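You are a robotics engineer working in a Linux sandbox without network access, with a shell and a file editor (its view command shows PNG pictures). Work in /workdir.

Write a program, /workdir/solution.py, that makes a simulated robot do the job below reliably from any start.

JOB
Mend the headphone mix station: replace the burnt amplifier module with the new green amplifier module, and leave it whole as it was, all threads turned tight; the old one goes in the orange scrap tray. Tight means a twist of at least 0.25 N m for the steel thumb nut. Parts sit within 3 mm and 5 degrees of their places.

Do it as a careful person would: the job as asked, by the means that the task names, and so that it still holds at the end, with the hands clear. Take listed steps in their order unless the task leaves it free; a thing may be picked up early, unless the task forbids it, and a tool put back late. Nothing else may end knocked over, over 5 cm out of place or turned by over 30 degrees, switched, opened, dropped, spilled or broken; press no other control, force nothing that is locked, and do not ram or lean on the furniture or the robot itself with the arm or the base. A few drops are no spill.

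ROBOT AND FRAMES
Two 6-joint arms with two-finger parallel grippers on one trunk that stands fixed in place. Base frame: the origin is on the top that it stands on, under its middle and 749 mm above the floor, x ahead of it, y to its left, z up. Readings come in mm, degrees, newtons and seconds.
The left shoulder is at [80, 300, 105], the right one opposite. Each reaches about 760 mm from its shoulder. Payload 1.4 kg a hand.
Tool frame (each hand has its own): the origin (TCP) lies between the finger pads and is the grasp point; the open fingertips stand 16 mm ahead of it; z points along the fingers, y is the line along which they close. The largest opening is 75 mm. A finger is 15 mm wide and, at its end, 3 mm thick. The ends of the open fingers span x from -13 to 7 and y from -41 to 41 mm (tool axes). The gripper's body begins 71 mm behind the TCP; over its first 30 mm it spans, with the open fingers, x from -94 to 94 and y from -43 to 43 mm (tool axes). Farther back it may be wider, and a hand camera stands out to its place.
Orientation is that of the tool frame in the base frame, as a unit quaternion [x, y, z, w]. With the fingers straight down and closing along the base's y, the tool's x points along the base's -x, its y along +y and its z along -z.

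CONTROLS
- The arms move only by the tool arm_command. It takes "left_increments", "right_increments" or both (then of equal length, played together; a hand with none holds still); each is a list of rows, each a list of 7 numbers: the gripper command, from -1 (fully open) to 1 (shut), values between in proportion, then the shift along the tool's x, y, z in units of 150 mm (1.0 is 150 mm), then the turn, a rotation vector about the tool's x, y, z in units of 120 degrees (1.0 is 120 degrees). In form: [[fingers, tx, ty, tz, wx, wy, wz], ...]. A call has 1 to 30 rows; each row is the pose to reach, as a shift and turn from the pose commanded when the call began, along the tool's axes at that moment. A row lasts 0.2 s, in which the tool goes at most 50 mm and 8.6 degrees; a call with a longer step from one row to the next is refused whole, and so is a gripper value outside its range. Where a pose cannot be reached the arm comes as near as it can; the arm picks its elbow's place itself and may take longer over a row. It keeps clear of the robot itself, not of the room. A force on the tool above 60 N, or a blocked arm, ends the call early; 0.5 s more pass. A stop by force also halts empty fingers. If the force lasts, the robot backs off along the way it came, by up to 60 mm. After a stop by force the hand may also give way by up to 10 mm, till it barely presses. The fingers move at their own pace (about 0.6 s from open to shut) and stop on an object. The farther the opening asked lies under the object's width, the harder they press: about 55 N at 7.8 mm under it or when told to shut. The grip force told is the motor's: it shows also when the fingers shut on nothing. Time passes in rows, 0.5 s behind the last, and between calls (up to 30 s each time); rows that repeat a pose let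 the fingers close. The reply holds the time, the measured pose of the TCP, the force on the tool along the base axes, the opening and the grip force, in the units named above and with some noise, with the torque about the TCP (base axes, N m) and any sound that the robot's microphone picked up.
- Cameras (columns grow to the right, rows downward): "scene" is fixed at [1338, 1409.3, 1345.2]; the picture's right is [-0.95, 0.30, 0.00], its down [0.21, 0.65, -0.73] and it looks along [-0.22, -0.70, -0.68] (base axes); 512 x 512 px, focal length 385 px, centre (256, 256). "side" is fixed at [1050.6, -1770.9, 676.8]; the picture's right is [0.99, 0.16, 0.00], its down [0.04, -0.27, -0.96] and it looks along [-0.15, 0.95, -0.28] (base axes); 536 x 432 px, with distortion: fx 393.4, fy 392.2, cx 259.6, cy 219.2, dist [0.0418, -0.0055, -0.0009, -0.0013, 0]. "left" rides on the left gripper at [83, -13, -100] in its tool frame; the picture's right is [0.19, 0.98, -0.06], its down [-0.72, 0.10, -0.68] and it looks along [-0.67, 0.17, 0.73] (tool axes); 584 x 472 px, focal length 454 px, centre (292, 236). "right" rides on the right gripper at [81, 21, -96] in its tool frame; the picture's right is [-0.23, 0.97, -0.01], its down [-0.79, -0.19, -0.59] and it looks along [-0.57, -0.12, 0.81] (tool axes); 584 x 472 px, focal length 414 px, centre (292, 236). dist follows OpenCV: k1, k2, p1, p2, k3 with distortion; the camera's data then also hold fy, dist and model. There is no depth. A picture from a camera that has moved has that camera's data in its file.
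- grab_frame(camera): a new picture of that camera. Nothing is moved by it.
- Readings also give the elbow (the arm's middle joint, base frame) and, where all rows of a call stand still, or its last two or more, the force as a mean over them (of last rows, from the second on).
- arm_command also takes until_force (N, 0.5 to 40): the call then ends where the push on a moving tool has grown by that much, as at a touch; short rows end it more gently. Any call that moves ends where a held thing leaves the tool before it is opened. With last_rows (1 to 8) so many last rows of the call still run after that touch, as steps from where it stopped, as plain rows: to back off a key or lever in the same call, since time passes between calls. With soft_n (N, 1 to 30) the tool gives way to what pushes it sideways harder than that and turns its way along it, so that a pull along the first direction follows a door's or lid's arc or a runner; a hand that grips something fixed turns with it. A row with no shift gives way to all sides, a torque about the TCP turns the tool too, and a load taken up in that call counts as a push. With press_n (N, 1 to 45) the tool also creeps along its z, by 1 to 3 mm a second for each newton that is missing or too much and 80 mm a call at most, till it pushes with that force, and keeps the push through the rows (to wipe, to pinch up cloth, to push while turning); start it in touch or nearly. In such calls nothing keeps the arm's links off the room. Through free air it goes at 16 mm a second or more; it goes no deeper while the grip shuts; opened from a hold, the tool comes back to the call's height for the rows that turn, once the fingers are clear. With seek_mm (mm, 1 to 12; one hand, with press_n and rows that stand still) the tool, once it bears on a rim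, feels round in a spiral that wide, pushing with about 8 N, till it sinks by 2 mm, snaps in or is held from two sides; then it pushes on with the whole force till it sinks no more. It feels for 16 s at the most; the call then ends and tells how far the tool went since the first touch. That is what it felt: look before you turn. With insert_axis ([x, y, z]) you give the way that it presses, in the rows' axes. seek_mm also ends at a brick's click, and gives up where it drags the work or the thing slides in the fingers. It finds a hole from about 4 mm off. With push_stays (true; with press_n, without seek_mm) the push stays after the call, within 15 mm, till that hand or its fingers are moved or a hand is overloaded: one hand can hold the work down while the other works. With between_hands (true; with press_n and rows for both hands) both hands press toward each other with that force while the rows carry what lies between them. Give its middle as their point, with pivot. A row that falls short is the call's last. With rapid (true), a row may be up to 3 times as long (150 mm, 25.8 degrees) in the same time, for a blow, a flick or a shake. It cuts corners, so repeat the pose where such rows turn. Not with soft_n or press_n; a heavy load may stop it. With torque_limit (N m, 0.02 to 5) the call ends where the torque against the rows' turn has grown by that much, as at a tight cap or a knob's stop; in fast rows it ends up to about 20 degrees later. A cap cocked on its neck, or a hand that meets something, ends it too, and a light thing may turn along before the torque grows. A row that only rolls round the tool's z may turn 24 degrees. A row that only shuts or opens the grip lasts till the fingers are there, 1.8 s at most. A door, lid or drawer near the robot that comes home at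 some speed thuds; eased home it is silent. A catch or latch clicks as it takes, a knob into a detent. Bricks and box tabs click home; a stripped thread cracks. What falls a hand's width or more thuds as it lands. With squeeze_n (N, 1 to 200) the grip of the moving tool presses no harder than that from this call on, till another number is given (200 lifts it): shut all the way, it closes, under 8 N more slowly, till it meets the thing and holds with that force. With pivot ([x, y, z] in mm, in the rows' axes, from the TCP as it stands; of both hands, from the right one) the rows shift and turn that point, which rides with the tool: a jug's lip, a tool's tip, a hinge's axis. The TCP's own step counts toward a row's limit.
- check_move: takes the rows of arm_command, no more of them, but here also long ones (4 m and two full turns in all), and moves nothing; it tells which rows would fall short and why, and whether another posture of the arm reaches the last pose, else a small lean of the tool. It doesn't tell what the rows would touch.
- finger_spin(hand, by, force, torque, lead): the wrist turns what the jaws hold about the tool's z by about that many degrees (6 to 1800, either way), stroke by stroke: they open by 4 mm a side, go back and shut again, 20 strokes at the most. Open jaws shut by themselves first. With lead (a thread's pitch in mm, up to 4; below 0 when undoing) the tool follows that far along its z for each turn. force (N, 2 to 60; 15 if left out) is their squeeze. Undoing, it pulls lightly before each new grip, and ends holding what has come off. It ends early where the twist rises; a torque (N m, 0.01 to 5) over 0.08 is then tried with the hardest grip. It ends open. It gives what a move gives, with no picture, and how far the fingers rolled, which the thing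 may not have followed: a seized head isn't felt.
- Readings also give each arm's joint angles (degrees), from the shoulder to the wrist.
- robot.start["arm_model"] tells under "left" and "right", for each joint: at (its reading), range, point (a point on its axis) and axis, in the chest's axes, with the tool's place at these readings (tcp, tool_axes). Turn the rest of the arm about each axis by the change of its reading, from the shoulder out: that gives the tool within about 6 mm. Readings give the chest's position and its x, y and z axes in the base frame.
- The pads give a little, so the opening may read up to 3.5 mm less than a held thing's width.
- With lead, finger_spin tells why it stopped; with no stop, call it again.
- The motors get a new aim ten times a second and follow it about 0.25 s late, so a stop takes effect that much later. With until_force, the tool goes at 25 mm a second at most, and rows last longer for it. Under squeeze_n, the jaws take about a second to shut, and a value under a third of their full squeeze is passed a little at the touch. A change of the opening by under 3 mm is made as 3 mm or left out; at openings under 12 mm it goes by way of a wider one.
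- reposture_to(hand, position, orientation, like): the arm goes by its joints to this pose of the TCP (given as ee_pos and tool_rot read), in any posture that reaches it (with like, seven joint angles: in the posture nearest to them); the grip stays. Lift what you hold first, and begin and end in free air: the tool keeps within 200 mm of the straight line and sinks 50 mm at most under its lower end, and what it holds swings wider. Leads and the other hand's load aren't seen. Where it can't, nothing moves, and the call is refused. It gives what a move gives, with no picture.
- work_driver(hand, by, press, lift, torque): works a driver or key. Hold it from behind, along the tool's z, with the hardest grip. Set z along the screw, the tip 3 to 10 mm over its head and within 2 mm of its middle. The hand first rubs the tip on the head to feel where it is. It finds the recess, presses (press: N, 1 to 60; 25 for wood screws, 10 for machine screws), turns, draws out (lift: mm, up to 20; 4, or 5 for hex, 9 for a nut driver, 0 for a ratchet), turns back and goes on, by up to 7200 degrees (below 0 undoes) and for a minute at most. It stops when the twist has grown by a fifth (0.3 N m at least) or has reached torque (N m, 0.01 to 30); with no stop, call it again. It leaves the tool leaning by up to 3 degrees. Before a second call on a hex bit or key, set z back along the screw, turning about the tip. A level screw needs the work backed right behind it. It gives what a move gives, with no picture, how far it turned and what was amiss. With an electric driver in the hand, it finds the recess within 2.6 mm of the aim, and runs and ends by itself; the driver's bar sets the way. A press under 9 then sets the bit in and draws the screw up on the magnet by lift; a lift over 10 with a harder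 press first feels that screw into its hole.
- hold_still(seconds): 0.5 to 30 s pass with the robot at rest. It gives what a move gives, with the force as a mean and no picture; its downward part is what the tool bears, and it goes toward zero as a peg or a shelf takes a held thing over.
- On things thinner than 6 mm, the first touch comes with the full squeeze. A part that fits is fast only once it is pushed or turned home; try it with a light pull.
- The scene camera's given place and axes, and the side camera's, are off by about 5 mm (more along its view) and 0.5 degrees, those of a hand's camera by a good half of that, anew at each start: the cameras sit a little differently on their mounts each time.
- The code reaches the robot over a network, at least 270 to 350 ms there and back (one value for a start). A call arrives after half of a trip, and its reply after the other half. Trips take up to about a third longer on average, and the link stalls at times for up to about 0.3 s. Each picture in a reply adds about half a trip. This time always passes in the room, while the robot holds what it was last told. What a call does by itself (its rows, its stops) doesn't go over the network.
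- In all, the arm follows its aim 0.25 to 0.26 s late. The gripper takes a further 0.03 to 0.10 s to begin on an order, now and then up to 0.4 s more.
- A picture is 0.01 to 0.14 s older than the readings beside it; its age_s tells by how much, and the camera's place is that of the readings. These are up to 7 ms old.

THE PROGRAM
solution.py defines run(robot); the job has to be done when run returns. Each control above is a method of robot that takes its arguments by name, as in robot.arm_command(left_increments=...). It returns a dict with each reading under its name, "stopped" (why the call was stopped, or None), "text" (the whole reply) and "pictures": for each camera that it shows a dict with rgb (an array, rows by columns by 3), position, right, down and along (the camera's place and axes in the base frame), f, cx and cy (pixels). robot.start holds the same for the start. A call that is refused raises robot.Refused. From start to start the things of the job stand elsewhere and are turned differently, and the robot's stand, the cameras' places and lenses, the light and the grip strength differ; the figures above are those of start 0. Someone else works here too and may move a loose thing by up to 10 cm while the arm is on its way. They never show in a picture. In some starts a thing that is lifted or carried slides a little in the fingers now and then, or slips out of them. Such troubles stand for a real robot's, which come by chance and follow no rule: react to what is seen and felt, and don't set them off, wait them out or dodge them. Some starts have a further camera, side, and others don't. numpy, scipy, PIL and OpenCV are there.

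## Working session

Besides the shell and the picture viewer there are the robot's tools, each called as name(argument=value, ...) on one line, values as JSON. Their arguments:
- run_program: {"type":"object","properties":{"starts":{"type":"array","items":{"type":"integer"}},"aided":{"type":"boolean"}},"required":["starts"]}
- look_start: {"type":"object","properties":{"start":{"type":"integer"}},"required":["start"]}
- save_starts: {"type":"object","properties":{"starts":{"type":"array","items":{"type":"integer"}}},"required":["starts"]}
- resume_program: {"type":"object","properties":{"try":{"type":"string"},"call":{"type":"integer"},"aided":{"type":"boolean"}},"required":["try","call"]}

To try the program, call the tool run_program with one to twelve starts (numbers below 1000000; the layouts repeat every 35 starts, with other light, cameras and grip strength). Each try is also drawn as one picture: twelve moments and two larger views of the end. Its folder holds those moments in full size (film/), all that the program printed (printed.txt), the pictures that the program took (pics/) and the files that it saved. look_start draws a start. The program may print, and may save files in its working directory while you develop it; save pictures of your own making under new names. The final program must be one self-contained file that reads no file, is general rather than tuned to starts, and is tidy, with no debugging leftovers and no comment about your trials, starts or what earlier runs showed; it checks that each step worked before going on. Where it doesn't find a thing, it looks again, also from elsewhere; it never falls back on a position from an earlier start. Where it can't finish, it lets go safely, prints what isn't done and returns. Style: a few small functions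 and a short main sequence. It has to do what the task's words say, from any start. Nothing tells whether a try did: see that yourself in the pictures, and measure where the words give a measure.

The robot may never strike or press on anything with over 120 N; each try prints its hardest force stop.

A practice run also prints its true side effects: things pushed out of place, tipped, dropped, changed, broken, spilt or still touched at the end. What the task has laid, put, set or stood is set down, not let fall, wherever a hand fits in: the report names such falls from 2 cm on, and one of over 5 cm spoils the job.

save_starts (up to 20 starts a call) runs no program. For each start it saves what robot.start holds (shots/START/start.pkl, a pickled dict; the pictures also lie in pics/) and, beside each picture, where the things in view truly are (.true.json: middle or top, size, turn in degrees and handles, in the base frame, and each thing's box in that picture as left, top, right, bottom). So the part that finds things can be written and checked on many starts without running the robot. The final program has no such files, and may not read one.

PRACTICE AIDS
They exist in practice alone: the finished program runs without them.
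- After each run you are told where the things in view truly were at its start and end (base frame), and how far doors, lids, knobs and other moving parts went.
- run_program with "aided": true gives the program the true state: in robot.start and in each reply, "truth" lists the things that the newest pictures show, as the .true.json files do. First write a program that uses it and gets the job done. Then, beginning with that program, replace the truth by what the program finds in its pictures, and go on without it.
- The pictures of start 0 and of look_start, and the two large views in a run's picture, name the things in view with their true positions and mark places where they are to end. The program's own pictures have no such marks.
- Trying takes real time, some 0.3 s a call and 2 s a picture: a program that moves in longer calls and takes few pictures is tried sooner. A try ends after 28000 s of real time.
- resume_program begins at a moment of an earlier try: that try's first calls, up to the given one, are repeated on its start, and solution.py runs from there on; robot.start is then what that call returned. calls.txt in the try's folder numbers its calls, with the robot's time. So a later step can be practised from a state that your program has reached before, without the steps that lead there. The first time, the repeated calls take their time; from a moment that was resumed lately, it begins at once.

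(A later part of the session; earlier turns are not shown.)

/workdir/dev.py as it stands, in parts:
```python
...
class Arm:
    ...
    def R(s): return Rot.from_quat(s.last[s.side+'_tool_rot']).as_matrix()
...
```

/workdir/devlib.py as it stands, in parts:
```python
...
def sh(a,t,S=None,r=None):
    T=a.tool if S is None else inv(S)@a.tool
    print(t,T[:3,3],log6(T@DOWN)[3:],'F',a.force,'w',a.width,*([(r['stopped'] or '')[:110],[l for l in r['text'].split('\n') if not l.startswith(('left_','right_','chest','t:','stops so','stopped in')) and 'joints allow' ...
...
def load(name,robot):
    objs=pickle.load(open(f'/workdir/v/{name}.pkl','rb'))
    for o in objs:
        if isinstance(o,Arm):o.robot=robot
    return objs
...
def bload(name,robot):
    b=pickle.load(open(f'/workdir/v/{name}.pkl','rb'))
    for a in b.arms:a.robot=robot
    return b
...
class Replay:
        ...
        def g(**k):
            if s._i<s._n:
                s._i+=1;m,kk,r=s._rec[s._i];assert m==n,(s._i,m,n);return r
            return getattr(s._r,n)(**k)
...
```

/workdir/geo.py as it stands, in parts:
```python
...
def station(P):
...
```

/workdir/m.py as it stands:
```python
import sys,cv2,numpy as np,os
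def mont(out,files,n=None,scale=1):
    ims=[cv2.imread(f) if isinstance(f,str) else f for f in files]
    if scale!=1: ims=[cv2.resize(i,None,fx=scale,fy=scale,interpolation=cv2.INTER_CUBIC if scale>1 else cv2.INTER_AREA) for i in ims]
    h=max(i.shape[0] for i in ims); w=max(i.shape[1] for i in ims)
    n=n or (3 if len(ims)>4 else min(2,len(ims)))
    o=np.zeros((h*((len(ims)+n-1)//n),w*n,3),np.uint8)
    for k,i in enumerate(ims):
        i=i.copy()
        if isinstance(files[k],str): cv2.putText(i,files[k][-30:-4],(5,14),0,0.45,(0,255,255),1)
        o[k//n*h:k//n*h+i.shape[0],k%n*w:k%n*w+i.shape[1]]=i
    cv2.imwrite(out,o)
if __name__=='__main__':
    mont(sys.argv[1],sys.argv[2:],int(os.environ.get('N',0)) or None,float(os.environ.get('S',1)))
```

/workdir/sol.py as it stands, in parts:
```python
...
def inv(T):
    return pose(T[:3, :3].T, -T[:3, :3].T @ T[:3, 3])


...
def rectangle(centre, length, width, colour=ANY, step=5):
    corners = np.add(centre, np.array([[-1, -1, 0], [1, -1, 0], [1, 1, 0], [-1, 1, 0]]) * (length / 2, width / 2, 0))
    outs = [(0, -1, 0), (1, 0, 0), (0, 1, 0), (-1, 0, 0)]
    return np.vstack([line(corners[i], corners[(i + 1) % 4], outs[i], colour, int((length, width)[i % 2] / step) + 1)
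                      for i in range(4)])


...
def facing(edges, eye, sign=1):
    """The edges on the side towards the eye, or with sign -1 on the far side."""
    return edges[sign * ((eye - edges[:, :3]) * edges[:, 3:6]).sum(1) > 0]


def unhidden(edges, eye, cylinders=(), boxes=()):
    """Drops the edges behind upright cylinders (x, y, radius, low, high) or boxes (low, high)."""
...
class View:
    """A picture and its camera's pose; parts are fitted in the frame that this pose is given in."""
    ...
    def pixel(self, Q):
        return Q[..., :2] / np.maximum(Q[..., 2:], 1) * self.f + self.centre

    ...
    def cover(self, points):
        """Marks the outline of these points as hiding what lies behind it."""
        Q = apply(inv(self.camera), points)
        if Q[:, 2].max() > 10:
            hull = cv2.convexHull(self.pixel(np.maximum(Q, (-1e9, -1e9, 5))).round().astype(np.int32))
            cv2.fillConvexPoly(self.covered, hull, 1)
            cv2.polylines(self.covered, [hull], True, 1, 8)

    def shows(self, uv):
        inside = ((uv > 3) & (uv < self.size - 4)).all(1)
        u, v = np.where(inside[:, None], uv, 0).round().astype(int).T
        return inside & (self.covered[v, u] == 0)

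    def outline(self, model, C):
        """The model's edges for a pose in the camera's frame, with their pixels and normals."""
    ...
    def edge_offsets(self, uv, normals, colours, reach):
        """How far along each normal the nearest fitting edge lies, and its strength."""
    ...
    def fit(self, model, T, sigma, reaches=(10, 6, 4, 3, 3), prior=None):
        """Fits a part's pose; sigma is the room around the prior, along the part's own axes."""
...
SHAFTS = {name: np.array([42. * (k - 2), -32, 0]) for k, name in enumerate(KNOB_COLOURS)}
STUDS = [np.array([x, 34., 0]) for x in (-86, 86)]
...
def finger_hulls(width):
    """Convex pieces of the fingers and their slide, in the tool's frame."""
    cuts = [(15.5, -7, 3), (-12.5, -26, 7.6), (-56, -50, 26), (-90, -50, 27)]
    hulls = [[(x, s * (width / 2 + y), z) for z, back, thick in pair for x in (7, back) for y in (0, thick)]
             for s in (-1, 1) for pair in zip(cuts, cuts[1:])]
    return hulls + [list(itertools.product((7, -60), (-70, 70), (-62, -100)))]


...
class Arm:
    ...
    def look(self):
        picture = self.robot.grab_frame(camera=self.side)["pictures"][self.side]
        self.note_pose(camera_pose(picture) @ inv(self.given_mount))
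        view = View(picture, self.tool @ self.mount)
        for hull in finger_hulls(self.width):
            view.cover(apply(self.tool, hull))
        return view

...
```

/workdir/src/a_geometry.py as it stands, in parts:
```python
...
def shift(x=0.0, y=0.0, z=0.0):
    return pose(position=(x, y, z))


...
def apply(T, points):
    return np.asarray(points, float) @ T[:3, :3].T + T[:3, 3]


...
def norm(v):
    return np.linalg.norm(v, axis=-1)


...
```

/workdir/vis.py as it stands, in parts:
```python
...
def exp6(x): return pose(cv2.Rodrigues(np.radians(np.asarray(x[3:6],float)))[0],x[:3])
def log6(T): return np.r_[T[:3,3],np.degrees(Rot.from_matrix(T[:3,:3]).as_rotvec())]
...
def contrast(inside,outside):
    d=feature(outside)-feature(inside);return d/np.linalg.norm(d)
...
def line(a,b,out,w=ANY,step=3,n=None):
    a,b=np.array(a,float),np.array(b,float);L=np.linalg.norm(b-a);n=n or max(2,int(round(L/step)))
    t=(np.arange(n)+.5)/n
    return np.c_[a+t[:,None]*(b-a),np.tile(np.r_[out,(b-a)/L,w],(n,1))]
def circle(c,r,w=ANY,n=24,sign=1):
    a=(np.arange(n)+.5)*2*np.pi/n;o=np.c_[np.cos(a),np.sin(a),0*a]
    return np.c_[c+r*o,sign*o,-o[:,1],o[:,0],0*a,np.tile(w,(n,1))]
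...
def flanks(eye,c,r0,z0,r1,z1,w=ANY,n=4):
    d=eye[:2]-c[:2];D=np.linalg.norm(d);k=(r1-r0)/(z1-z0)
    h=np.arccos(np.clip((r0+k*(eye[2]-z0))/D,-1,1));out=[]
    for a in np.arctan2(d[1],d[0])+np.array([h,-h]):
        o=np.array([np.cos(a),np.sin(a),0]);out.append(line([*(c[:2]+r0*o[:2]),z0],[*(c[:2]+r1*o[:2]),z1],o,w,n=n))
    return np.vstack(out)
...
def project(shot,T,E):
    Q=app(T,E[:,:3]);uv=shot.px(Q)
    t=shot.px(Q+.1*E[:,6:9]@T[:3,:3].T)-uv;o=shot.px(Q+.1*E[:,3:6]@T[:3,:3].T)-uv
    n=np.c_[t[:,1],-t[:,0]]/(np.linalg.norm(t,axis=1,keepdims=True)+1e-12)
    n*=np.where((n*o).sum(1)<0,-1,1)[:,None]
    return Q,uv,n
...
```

View /workdir/v/o.png

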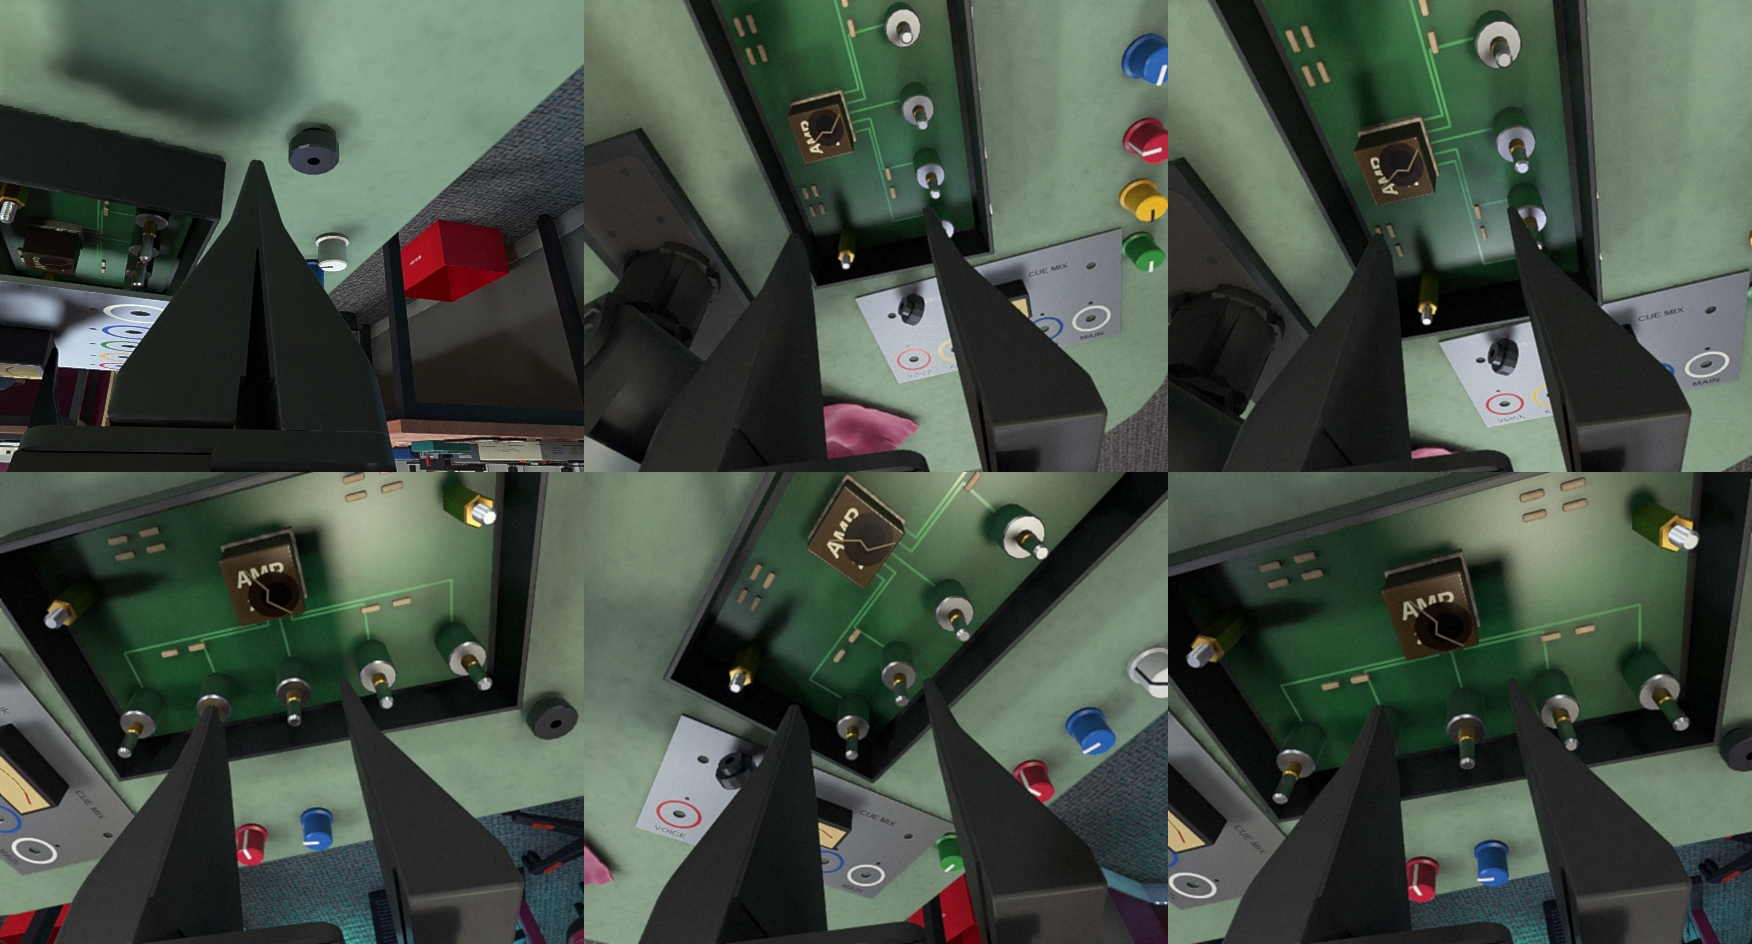

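View /workdir/v/o2.png

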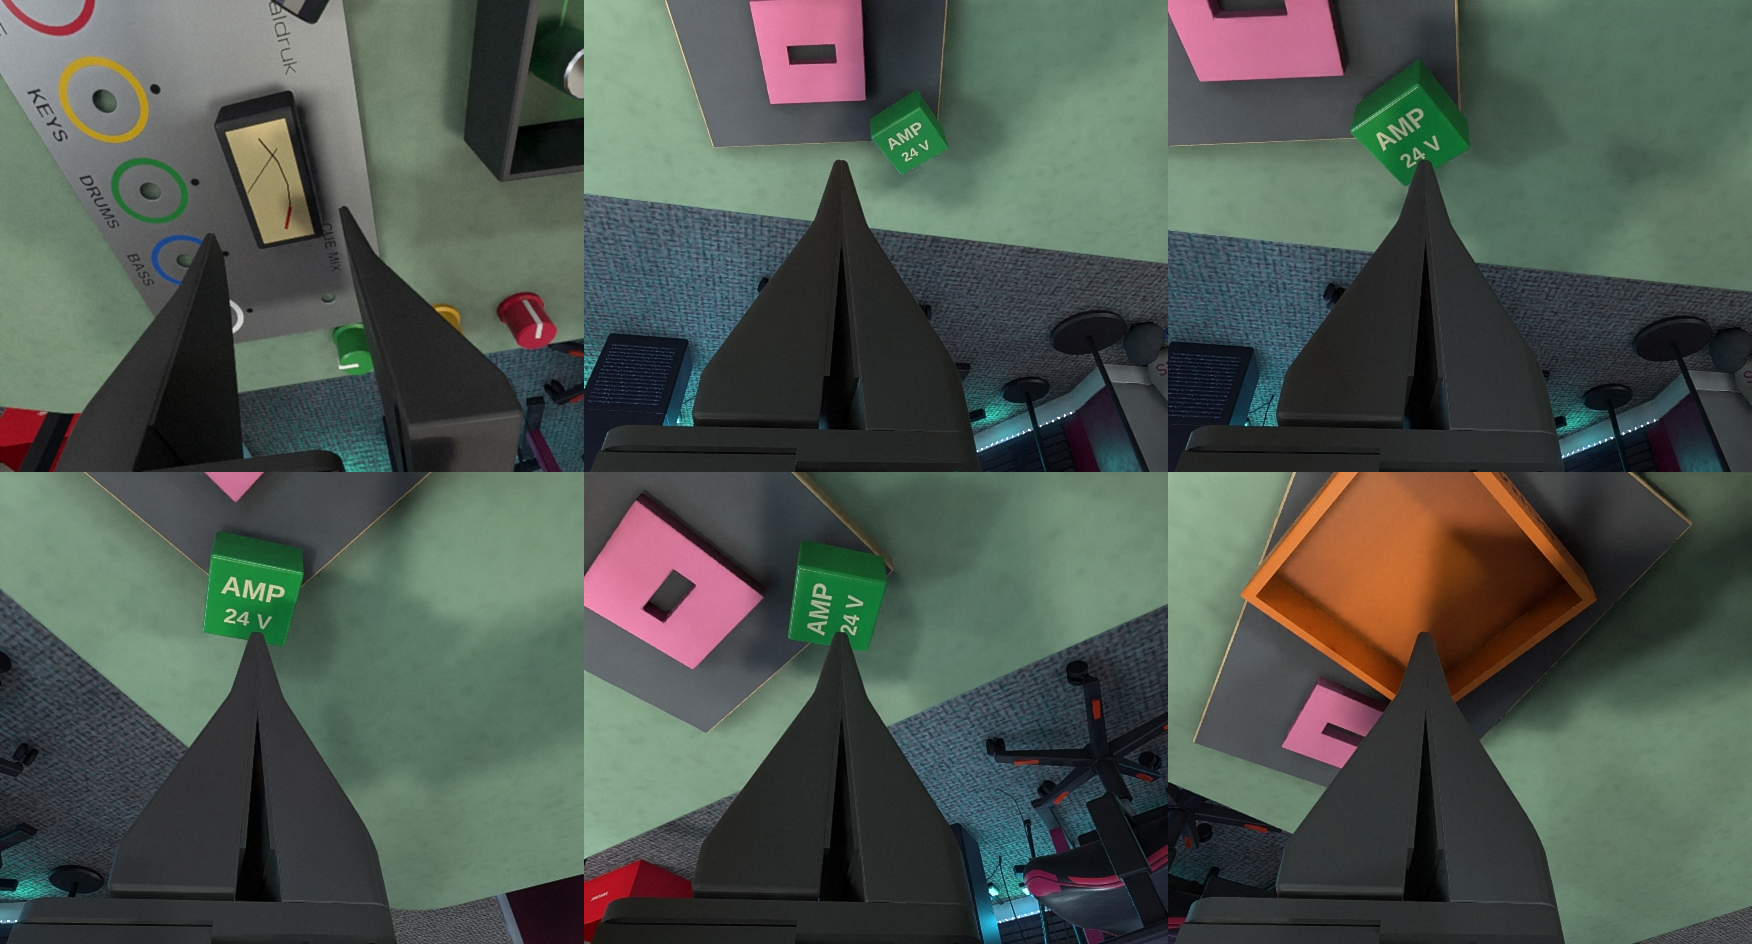

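```bash
cd /workdir && cat >> devlib.py <<'E'
def getviews(fn):
    out=[]
    for tag,side,pic,cam,tool,w in pickle.load(open(fn,'rb')):
        v=View(pic,cam);v.tag,v.side,v.tool,v.width=tag,side,tool,w
        for h in finger_hulls(w):v.cover(apply(tool,h))
        out.append(v)
    return out
def snapper(views):
    def snap(a,tag):
        v=a.look();views.append((tag,a.side,dict(rgb=v.rgb,f=v.f,cx=v.centre[0]+.5,cy=v.centre[1]+.5),v.camera,a.tool,a.width));return v
    return snap
def rect(v,T,z,xr,yr,s=4,gridstep=10):
    X,Y=np.meshgrid(np.arange(xr[0],xr[1],1/s),np.arange(yr[1],yr[0],-1/s))
    uv=v.project(apply(T,np.stack([X,Y,0*X+z],-1)));im=cv2.remap(v.rgb[...,::-1].copy(),*uv.astype(np.float32).transpose(2,0,1),cv2.INTER_CUBIC)
    if gridstep:
        for x in range(-200,200,gridstep):
            for y in range(-200,200,gridstep):
                cv2.circle(im,(int((x-xr[0])*s),int((yr[1]-y)*s)),2 if x%50==0 and y%50==0 else 1,(0,0,255) if x and y else (255,255,0),-1)
    return im
def draw(v,model,T,s=2,im=None,col=(255,0,255)):
    if im is None: im=cv2.resize(v.rgb[...,::-1],None,fx=s,fy=s,interpolation=cv2.INTER_CUBIC)
    e,uv,n=v.outline(model,inv(v.camera)@T)
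    for p in uv[v.shows(uv)]:cv2.circle(im,tuple(int(x) for x in ((p+.5)*s-.5)*16),16,col,-1,cv2.LINE_AA,4)
    return im
def tri(obs):
    A=np.zeros((3,3));B=np.zeros(3);R=[]
    for v,T,uv in obs:
        C=inv(T)@v.camera;d=C[:3,:3]@np.r_[(np.array(uv)-v.centre)/v.f,1];d/=norm(d);P=np.eye(3)-np.outer(d,d);A+=P;B+=P@C[:3,3];R.append((P,C[:3,3]))
    x=np.linalg.solve(A,B);return x,np.round([norm(P@(x-c)) for P,c in R],1)
def bundle(views,Ts,make,p0,psig,sig=(2,2,2,.5,.5,.5),reaches=(8,5,4,3,3,3)):
    "joint fit of the dimensions p and one pose per view"
    p=np.array(p0,float);n=len(p);T0=list(Ts);Ts=list(Ts);N=n+6*len(views)
    for reach in reaches:
        A=np.zeros((N,N));g=np.zeros(N);A[:n,:n]=np.diag(1/np.square(psig));g[:n]=(np.array(p0)-p)/np.square(psig);sh=[]
        for i,(v,T) in enumerate(zip(views,Ts)):
            C=inv(v.camera)@T;e,uv,nr=v.outline(make(p),C);s=v.shows(uv);e,uv,nr=e[s],uv[s],nr[s]
            off,st=v.edge_offsets(uv,nr,e[:,9:],reach);J=np.zeros((len(e),N))
            for k in range(n):
                e2=make(p+.01*np.eye(n)[k])(inv(C)[:3,3]);d=norm(e[:,None,:6]-e2[:,:6]);j=d.argmin(1)
                J[:,k]=((v.pixel(apply(C,e2[j,:3]))-uv)*nr).sum(1)/.01*(d.min(1)<.1)
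            for k in range(6):J[:,n+6*i+k]=((v.pixel(apply(C@exp6(.01*np.eye(6)[k]),e[:,:3]))-uv)*nr).sum(1)/.01
            w=np.clip((st-.03)/.12,0,1)*np.clip(1-(off/(reach*(1 if reach>3 else .6)))**2,0,1)**2
            A+=J.T@(J*w[:,None]);g+=J.T@(w*off);k=np.arange(6)+n+6*i;A[k,k]+=1/np.square(sig);g[k]-=log6(inv(T0[i])@T)/np.square(sig)
            sh.append(((abs(off)<1)&(st>.05)).mean())
        d=np.linalg.solve(A,g);p+=d[:n];Ts=[T@exp6(d[n+6*i:n+6*i+6]) for i,T in enumerate(Ts)]
    print('p',p,'\nsd',np.sqrt(np.diag(np.linalg.inv(A)))[:n],'\nshare',np.round(sh,2));return p,Ts
class NoRobot: count=0
E
python - <<'E'
import sys;sys.path.insert(0,'/workdir')
from devlib import *
from m import mont
V=getviews('v/views_open.pkl');b=bload('open',NoRobot());S=b.station
mont('v/o.png',[cv2.resize(V[i].rgb[:360,:,::-1],None,fx=1.6,fy=1.6,interpolation=cv2.INTER_CUBIC) for i in (3,5,6,7)],2)
print([(inv(S)@v.camera)[:3,3] for v in V[2:8]])
E
```

```text
[array([ 82.62, -19.97, 217.21]), array([ 80.24, -22.41, 162.9 ]), array([ 23.06,  82.87, 162.87]), array([ 38.85,  48.76, 172.13]), array([-18.24,  70.62, 172.92]), array([ 22.83,  84.24, 138.41])]
```

View /workdir/v/o.png

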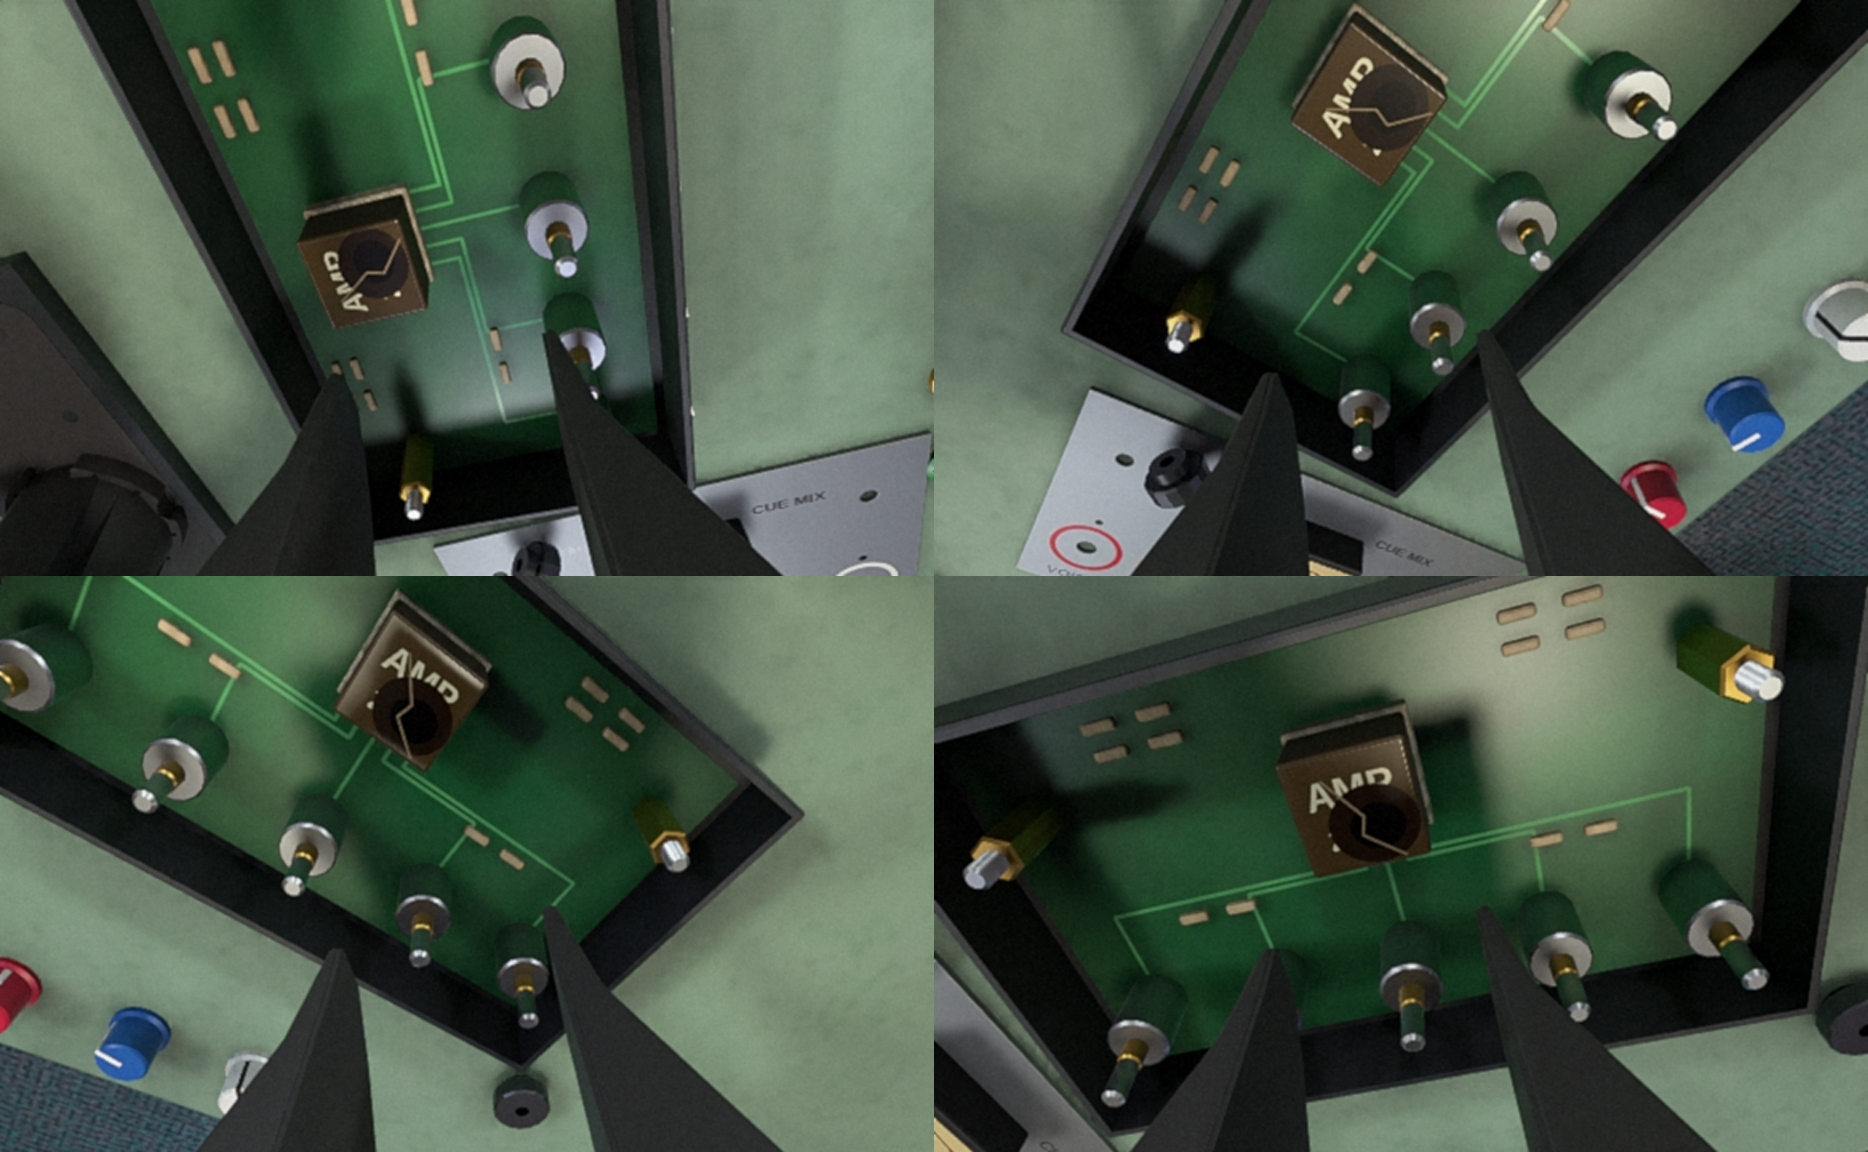

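```bash
cd /workdir && python - <<'E'
import sys;sys.path.insert(0,'/workdir')
from devlib import *
V=getviews('v/views_open.pkl');b=bload('open',NoRobot());S=b.station
def t(n,*ps):
    o=[]
    for x,y in ps:
        i=[[3,5],[6,7]][y>576][x>934];o.append((V[i],S,((x%934+.5)/1.6-.5,(y%576+.5)/1.6-.5)))
    print(n,*tri(o))
t('tip',(566,266),(1540,261),(294,885),(1412,1041))
t('pot',(556,230),(1527,226),(307,850),(1410,984))
t('stud',(414,513),(1177,343),(977,877))
t('mod++',(298,236),(1345,33),(1410,729))
t('sock++',(304,214),(1354,7),(1406,702))
t('tr+',(573,884),(1690,789));t('tr-',(1296,333),(1116,917),(505,422))
t('r',(1097,727),(1188,198));t('r',(1152,712),(1210,160));t('r',(1110,753),(1208,210));t('r',(1165,739),(1230,174))
t('r',(1516,613),(594,689),(224,122));t('r',(1582,595),(631,719),(200,65));t('r',(1520,645),(579,709),(248,116));t('r',(1585,629),(616,739),(224,59))
t('r',(1194,917),(1342,293),(505,373));t('r',(1241,907),(1367,262),(496,339));t('r',(1546,840),(477,835),(424,68));t('r',(1601,827),(511,859))
t('corner',(803,814),(1868-1,576+1)) if 0 else 0
t('c--',(1396,495),(1112,1132))
t('tr',(438,185),(1464,104),(397,752));t('tr',(450,202),(1458,126),(384,762));t('tr',(463,240),(1433,160),(350,737));t('tr',(461,257),(1415,172),(337,721))
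E
```

```text
tip [  0.15 -30.02  14.45] [0.6 1.  1.1 0.5]
pot [  0.16 -30.24  -7.93] [0.5 0.7 1.4 1. ]
stud [-87.52  34.8    4.21] [0.2 0.4 0.3]
mod++ [13.42 39.92 -9.36] [1.1 3.5 2.4]
sock++ [ 14.67  41.11 -25.64] [0.2 0.8 0.9]
tr+ [ 82.15   2.8  -24.42] [0.3 0.3]
tr- [-84.75  -0.63 -31.45] [0.6 0.5 0.1]
r [-59.37  53.21 -26.31] [0.1 0.1]
r [-45.14  53.16 -27.17] [0.1 0.1]
r [-59.58  46.48 -26.82] [0.1 0.1]
r [-45.1   46.36 -27.02] [0.4 0.4]
r [ 44.36  53.46 -28.09] [0.3 0.4 0.2]
r [ 59.36  53.57 -28.76] [0.2 0.5 0.4]
r [ 44.46  46.51 -28.06] [0.4 0.6 0.5]
r [ 59.42  46.55 -27.84] [0.4 0.8 0.6]
r [-60.93  -5.16 -30.12] [0.5 0.7 0.3]
r [-45.88  -5.16 -29.9 ] [0.4 0.7 0.3]
r [ 44.99  -4.13 -27.44] [0.5 0.8 0.5]
r [ 59.13  -2.65 -24.78] [0.3 0.3]
c-- [-107.65  -61.76   -3.32] [0.6 0.6]
tr [ 10.5    0.63 -35.35] [0.3 0.8 0.5]
tr [  6.92  -1.49 -28.11] [0.6 1.  0.7]
tr [ -5.71  -1.91 -28.89] [1.1 0.9 1.1]
tr [-11.46   0.1  -28.8 ] [1.1 1.3 1.1]
```

```bash
cd /workdir && cat > fitcase.py <<'E'
import sys;sys.path.insert(0,'/workdir')
from devlib import *
from m import mont
V=getviews('v/views_open.pkl')[2:8];b=bload('open',NoRobot());S=b.station@shift(0,1.5)
PCB,TR,TAN=(30,85,40),(90,170,100),(170,150,110)
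def stripe(a,b,w,colour,n):
    d=np.subtract(b,a);out=np.array([-d[1],d[0],0])/norm(d)
    return np.vstack([line(a+s*w/2*out,b+s*w/2*out,s*out,colour,n) for s in(-1,1)])
def make(p):
    zr,t,zp,rp,zb,y1,y2,w,zres,ya,yb,yc,wr,ztip,rt,zs,rs,L,W,lr,rsh=p
    tc,rc=contrast(TR,PCB),contrast(TAN,PCB)
    f=[rectangle((0,0,zr),L,W,step=6),rectangle((0,0,zr),220-2*t,130-2*t,step=9)]
    for s in(-1,1):
        f+=[stripe((s*14,y1,zb),(s*83,y1,zb),w,tc,12),stripe((s*8,y2,zb),(s*38,y2,zb),w,tc,4)]
        for x in(45,60):
            for y in(ya,yb,yc):f.append(rectangle((s*x,y,zres),lr,wr,rc,5))
    for x in range(-84,85,42):f.append(stripe((x,-22,zb),(x,-8 if abs(x)==42 else -2,zb),w,tc,5))
    f=np.vstack(f)
    def model(eye):
        e=[f]
        for at in SHAFTS.values():
            e+=[circle(at+(0,0,zp),rp,n=16),facing(circle(at+(0,0,ztip),rt,n=10),eye,-1),flanks(eye,at,rsh,-6,0,n=2)]
        for at in STUDS:e+=[facing(circle(at+(0,0,zs),rs,n=10),eye,-1)]
        return unhidden(np.vstack(e),eye,[(*at[:2],r,lo,hi) for at in SHAFTS.values() for r,lo,hi in((8.8,-30,-8.8),(3,-8,13))]+[(*at[:2],6,-30,-3) for at in STUDS],
          [((-17,7,-30),(17,41,-6))]+[(np.minimum(s*np.array(a),s*np.array(c))*(1,1,0)+(0,0,-43),np.maximum(s*np.array(a),s*np.array(c))*(1,1,0)+(0,0,-4)) for s in(-1,1) for a,c in(((107,-65,0),(110,65,0)),((-110,62,0),(110,65,0)))])
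    return model
p0=[-3,3,-8,9,-30,-.5,-3,1.2,-28.5,52,45,-6,3,15,2.6,5,2.6,220,130,9,3.7]
Ts=[v.fit(make(p0),S,[3,3,3,1,1,1]).T for v in V]
p,Ts=bundle(V,Ts,make,p0,[.01]+[2]*20)
for T in Ts:print(log6(inv(S)@T))
pickle.dump(Ts,open('v/Ts_open.pkl','wb'))
cv2.imwrite('v/o.png',np.vstack([draw(V[5],make(p),Ts[5])[:720],rect(V[2],Ts[2],p[4],(-116.8,116.8),(-45,65),5)[:,:1168]]))
E
python fitcase.py
```

```text
p [ -3.     3.1   -7.94   8.69 -30.3   -1.05  -3.46   1.47 -27.76  51.85  44.89  -5.77   2.59  15.42   2.18   6.88   2.08 219.04 129.3    8.5    3.38] 
sd [0.01 0.05 0.11 0.03 0.11 0.05 0.07 0.05 0.13 0.07 0.07 0.07 0.07 0.2  0.1  0.28 0.13 0.17 0.11 0.1  0.05] 
share [0.92 0.91 0.94 0.95 0.91 0.89]
[ 1.03  0.28 -0.51 -0.02 -0.11  0.67]
[-0.44 -0.35 -0.91 -0.05 -0.07  0.44]
[ 0.78  0.01 -0.63 -0.01 -0.24  0.75]
[-0.83  0.58 -0.16 -0.07 -0.14  0.39]
[ 0.89 -0.44 -0.33 -0.29 -0.38  0.79]
[-0.4  -0.31 -0.33 -0.09 -0.18  0.29]
```

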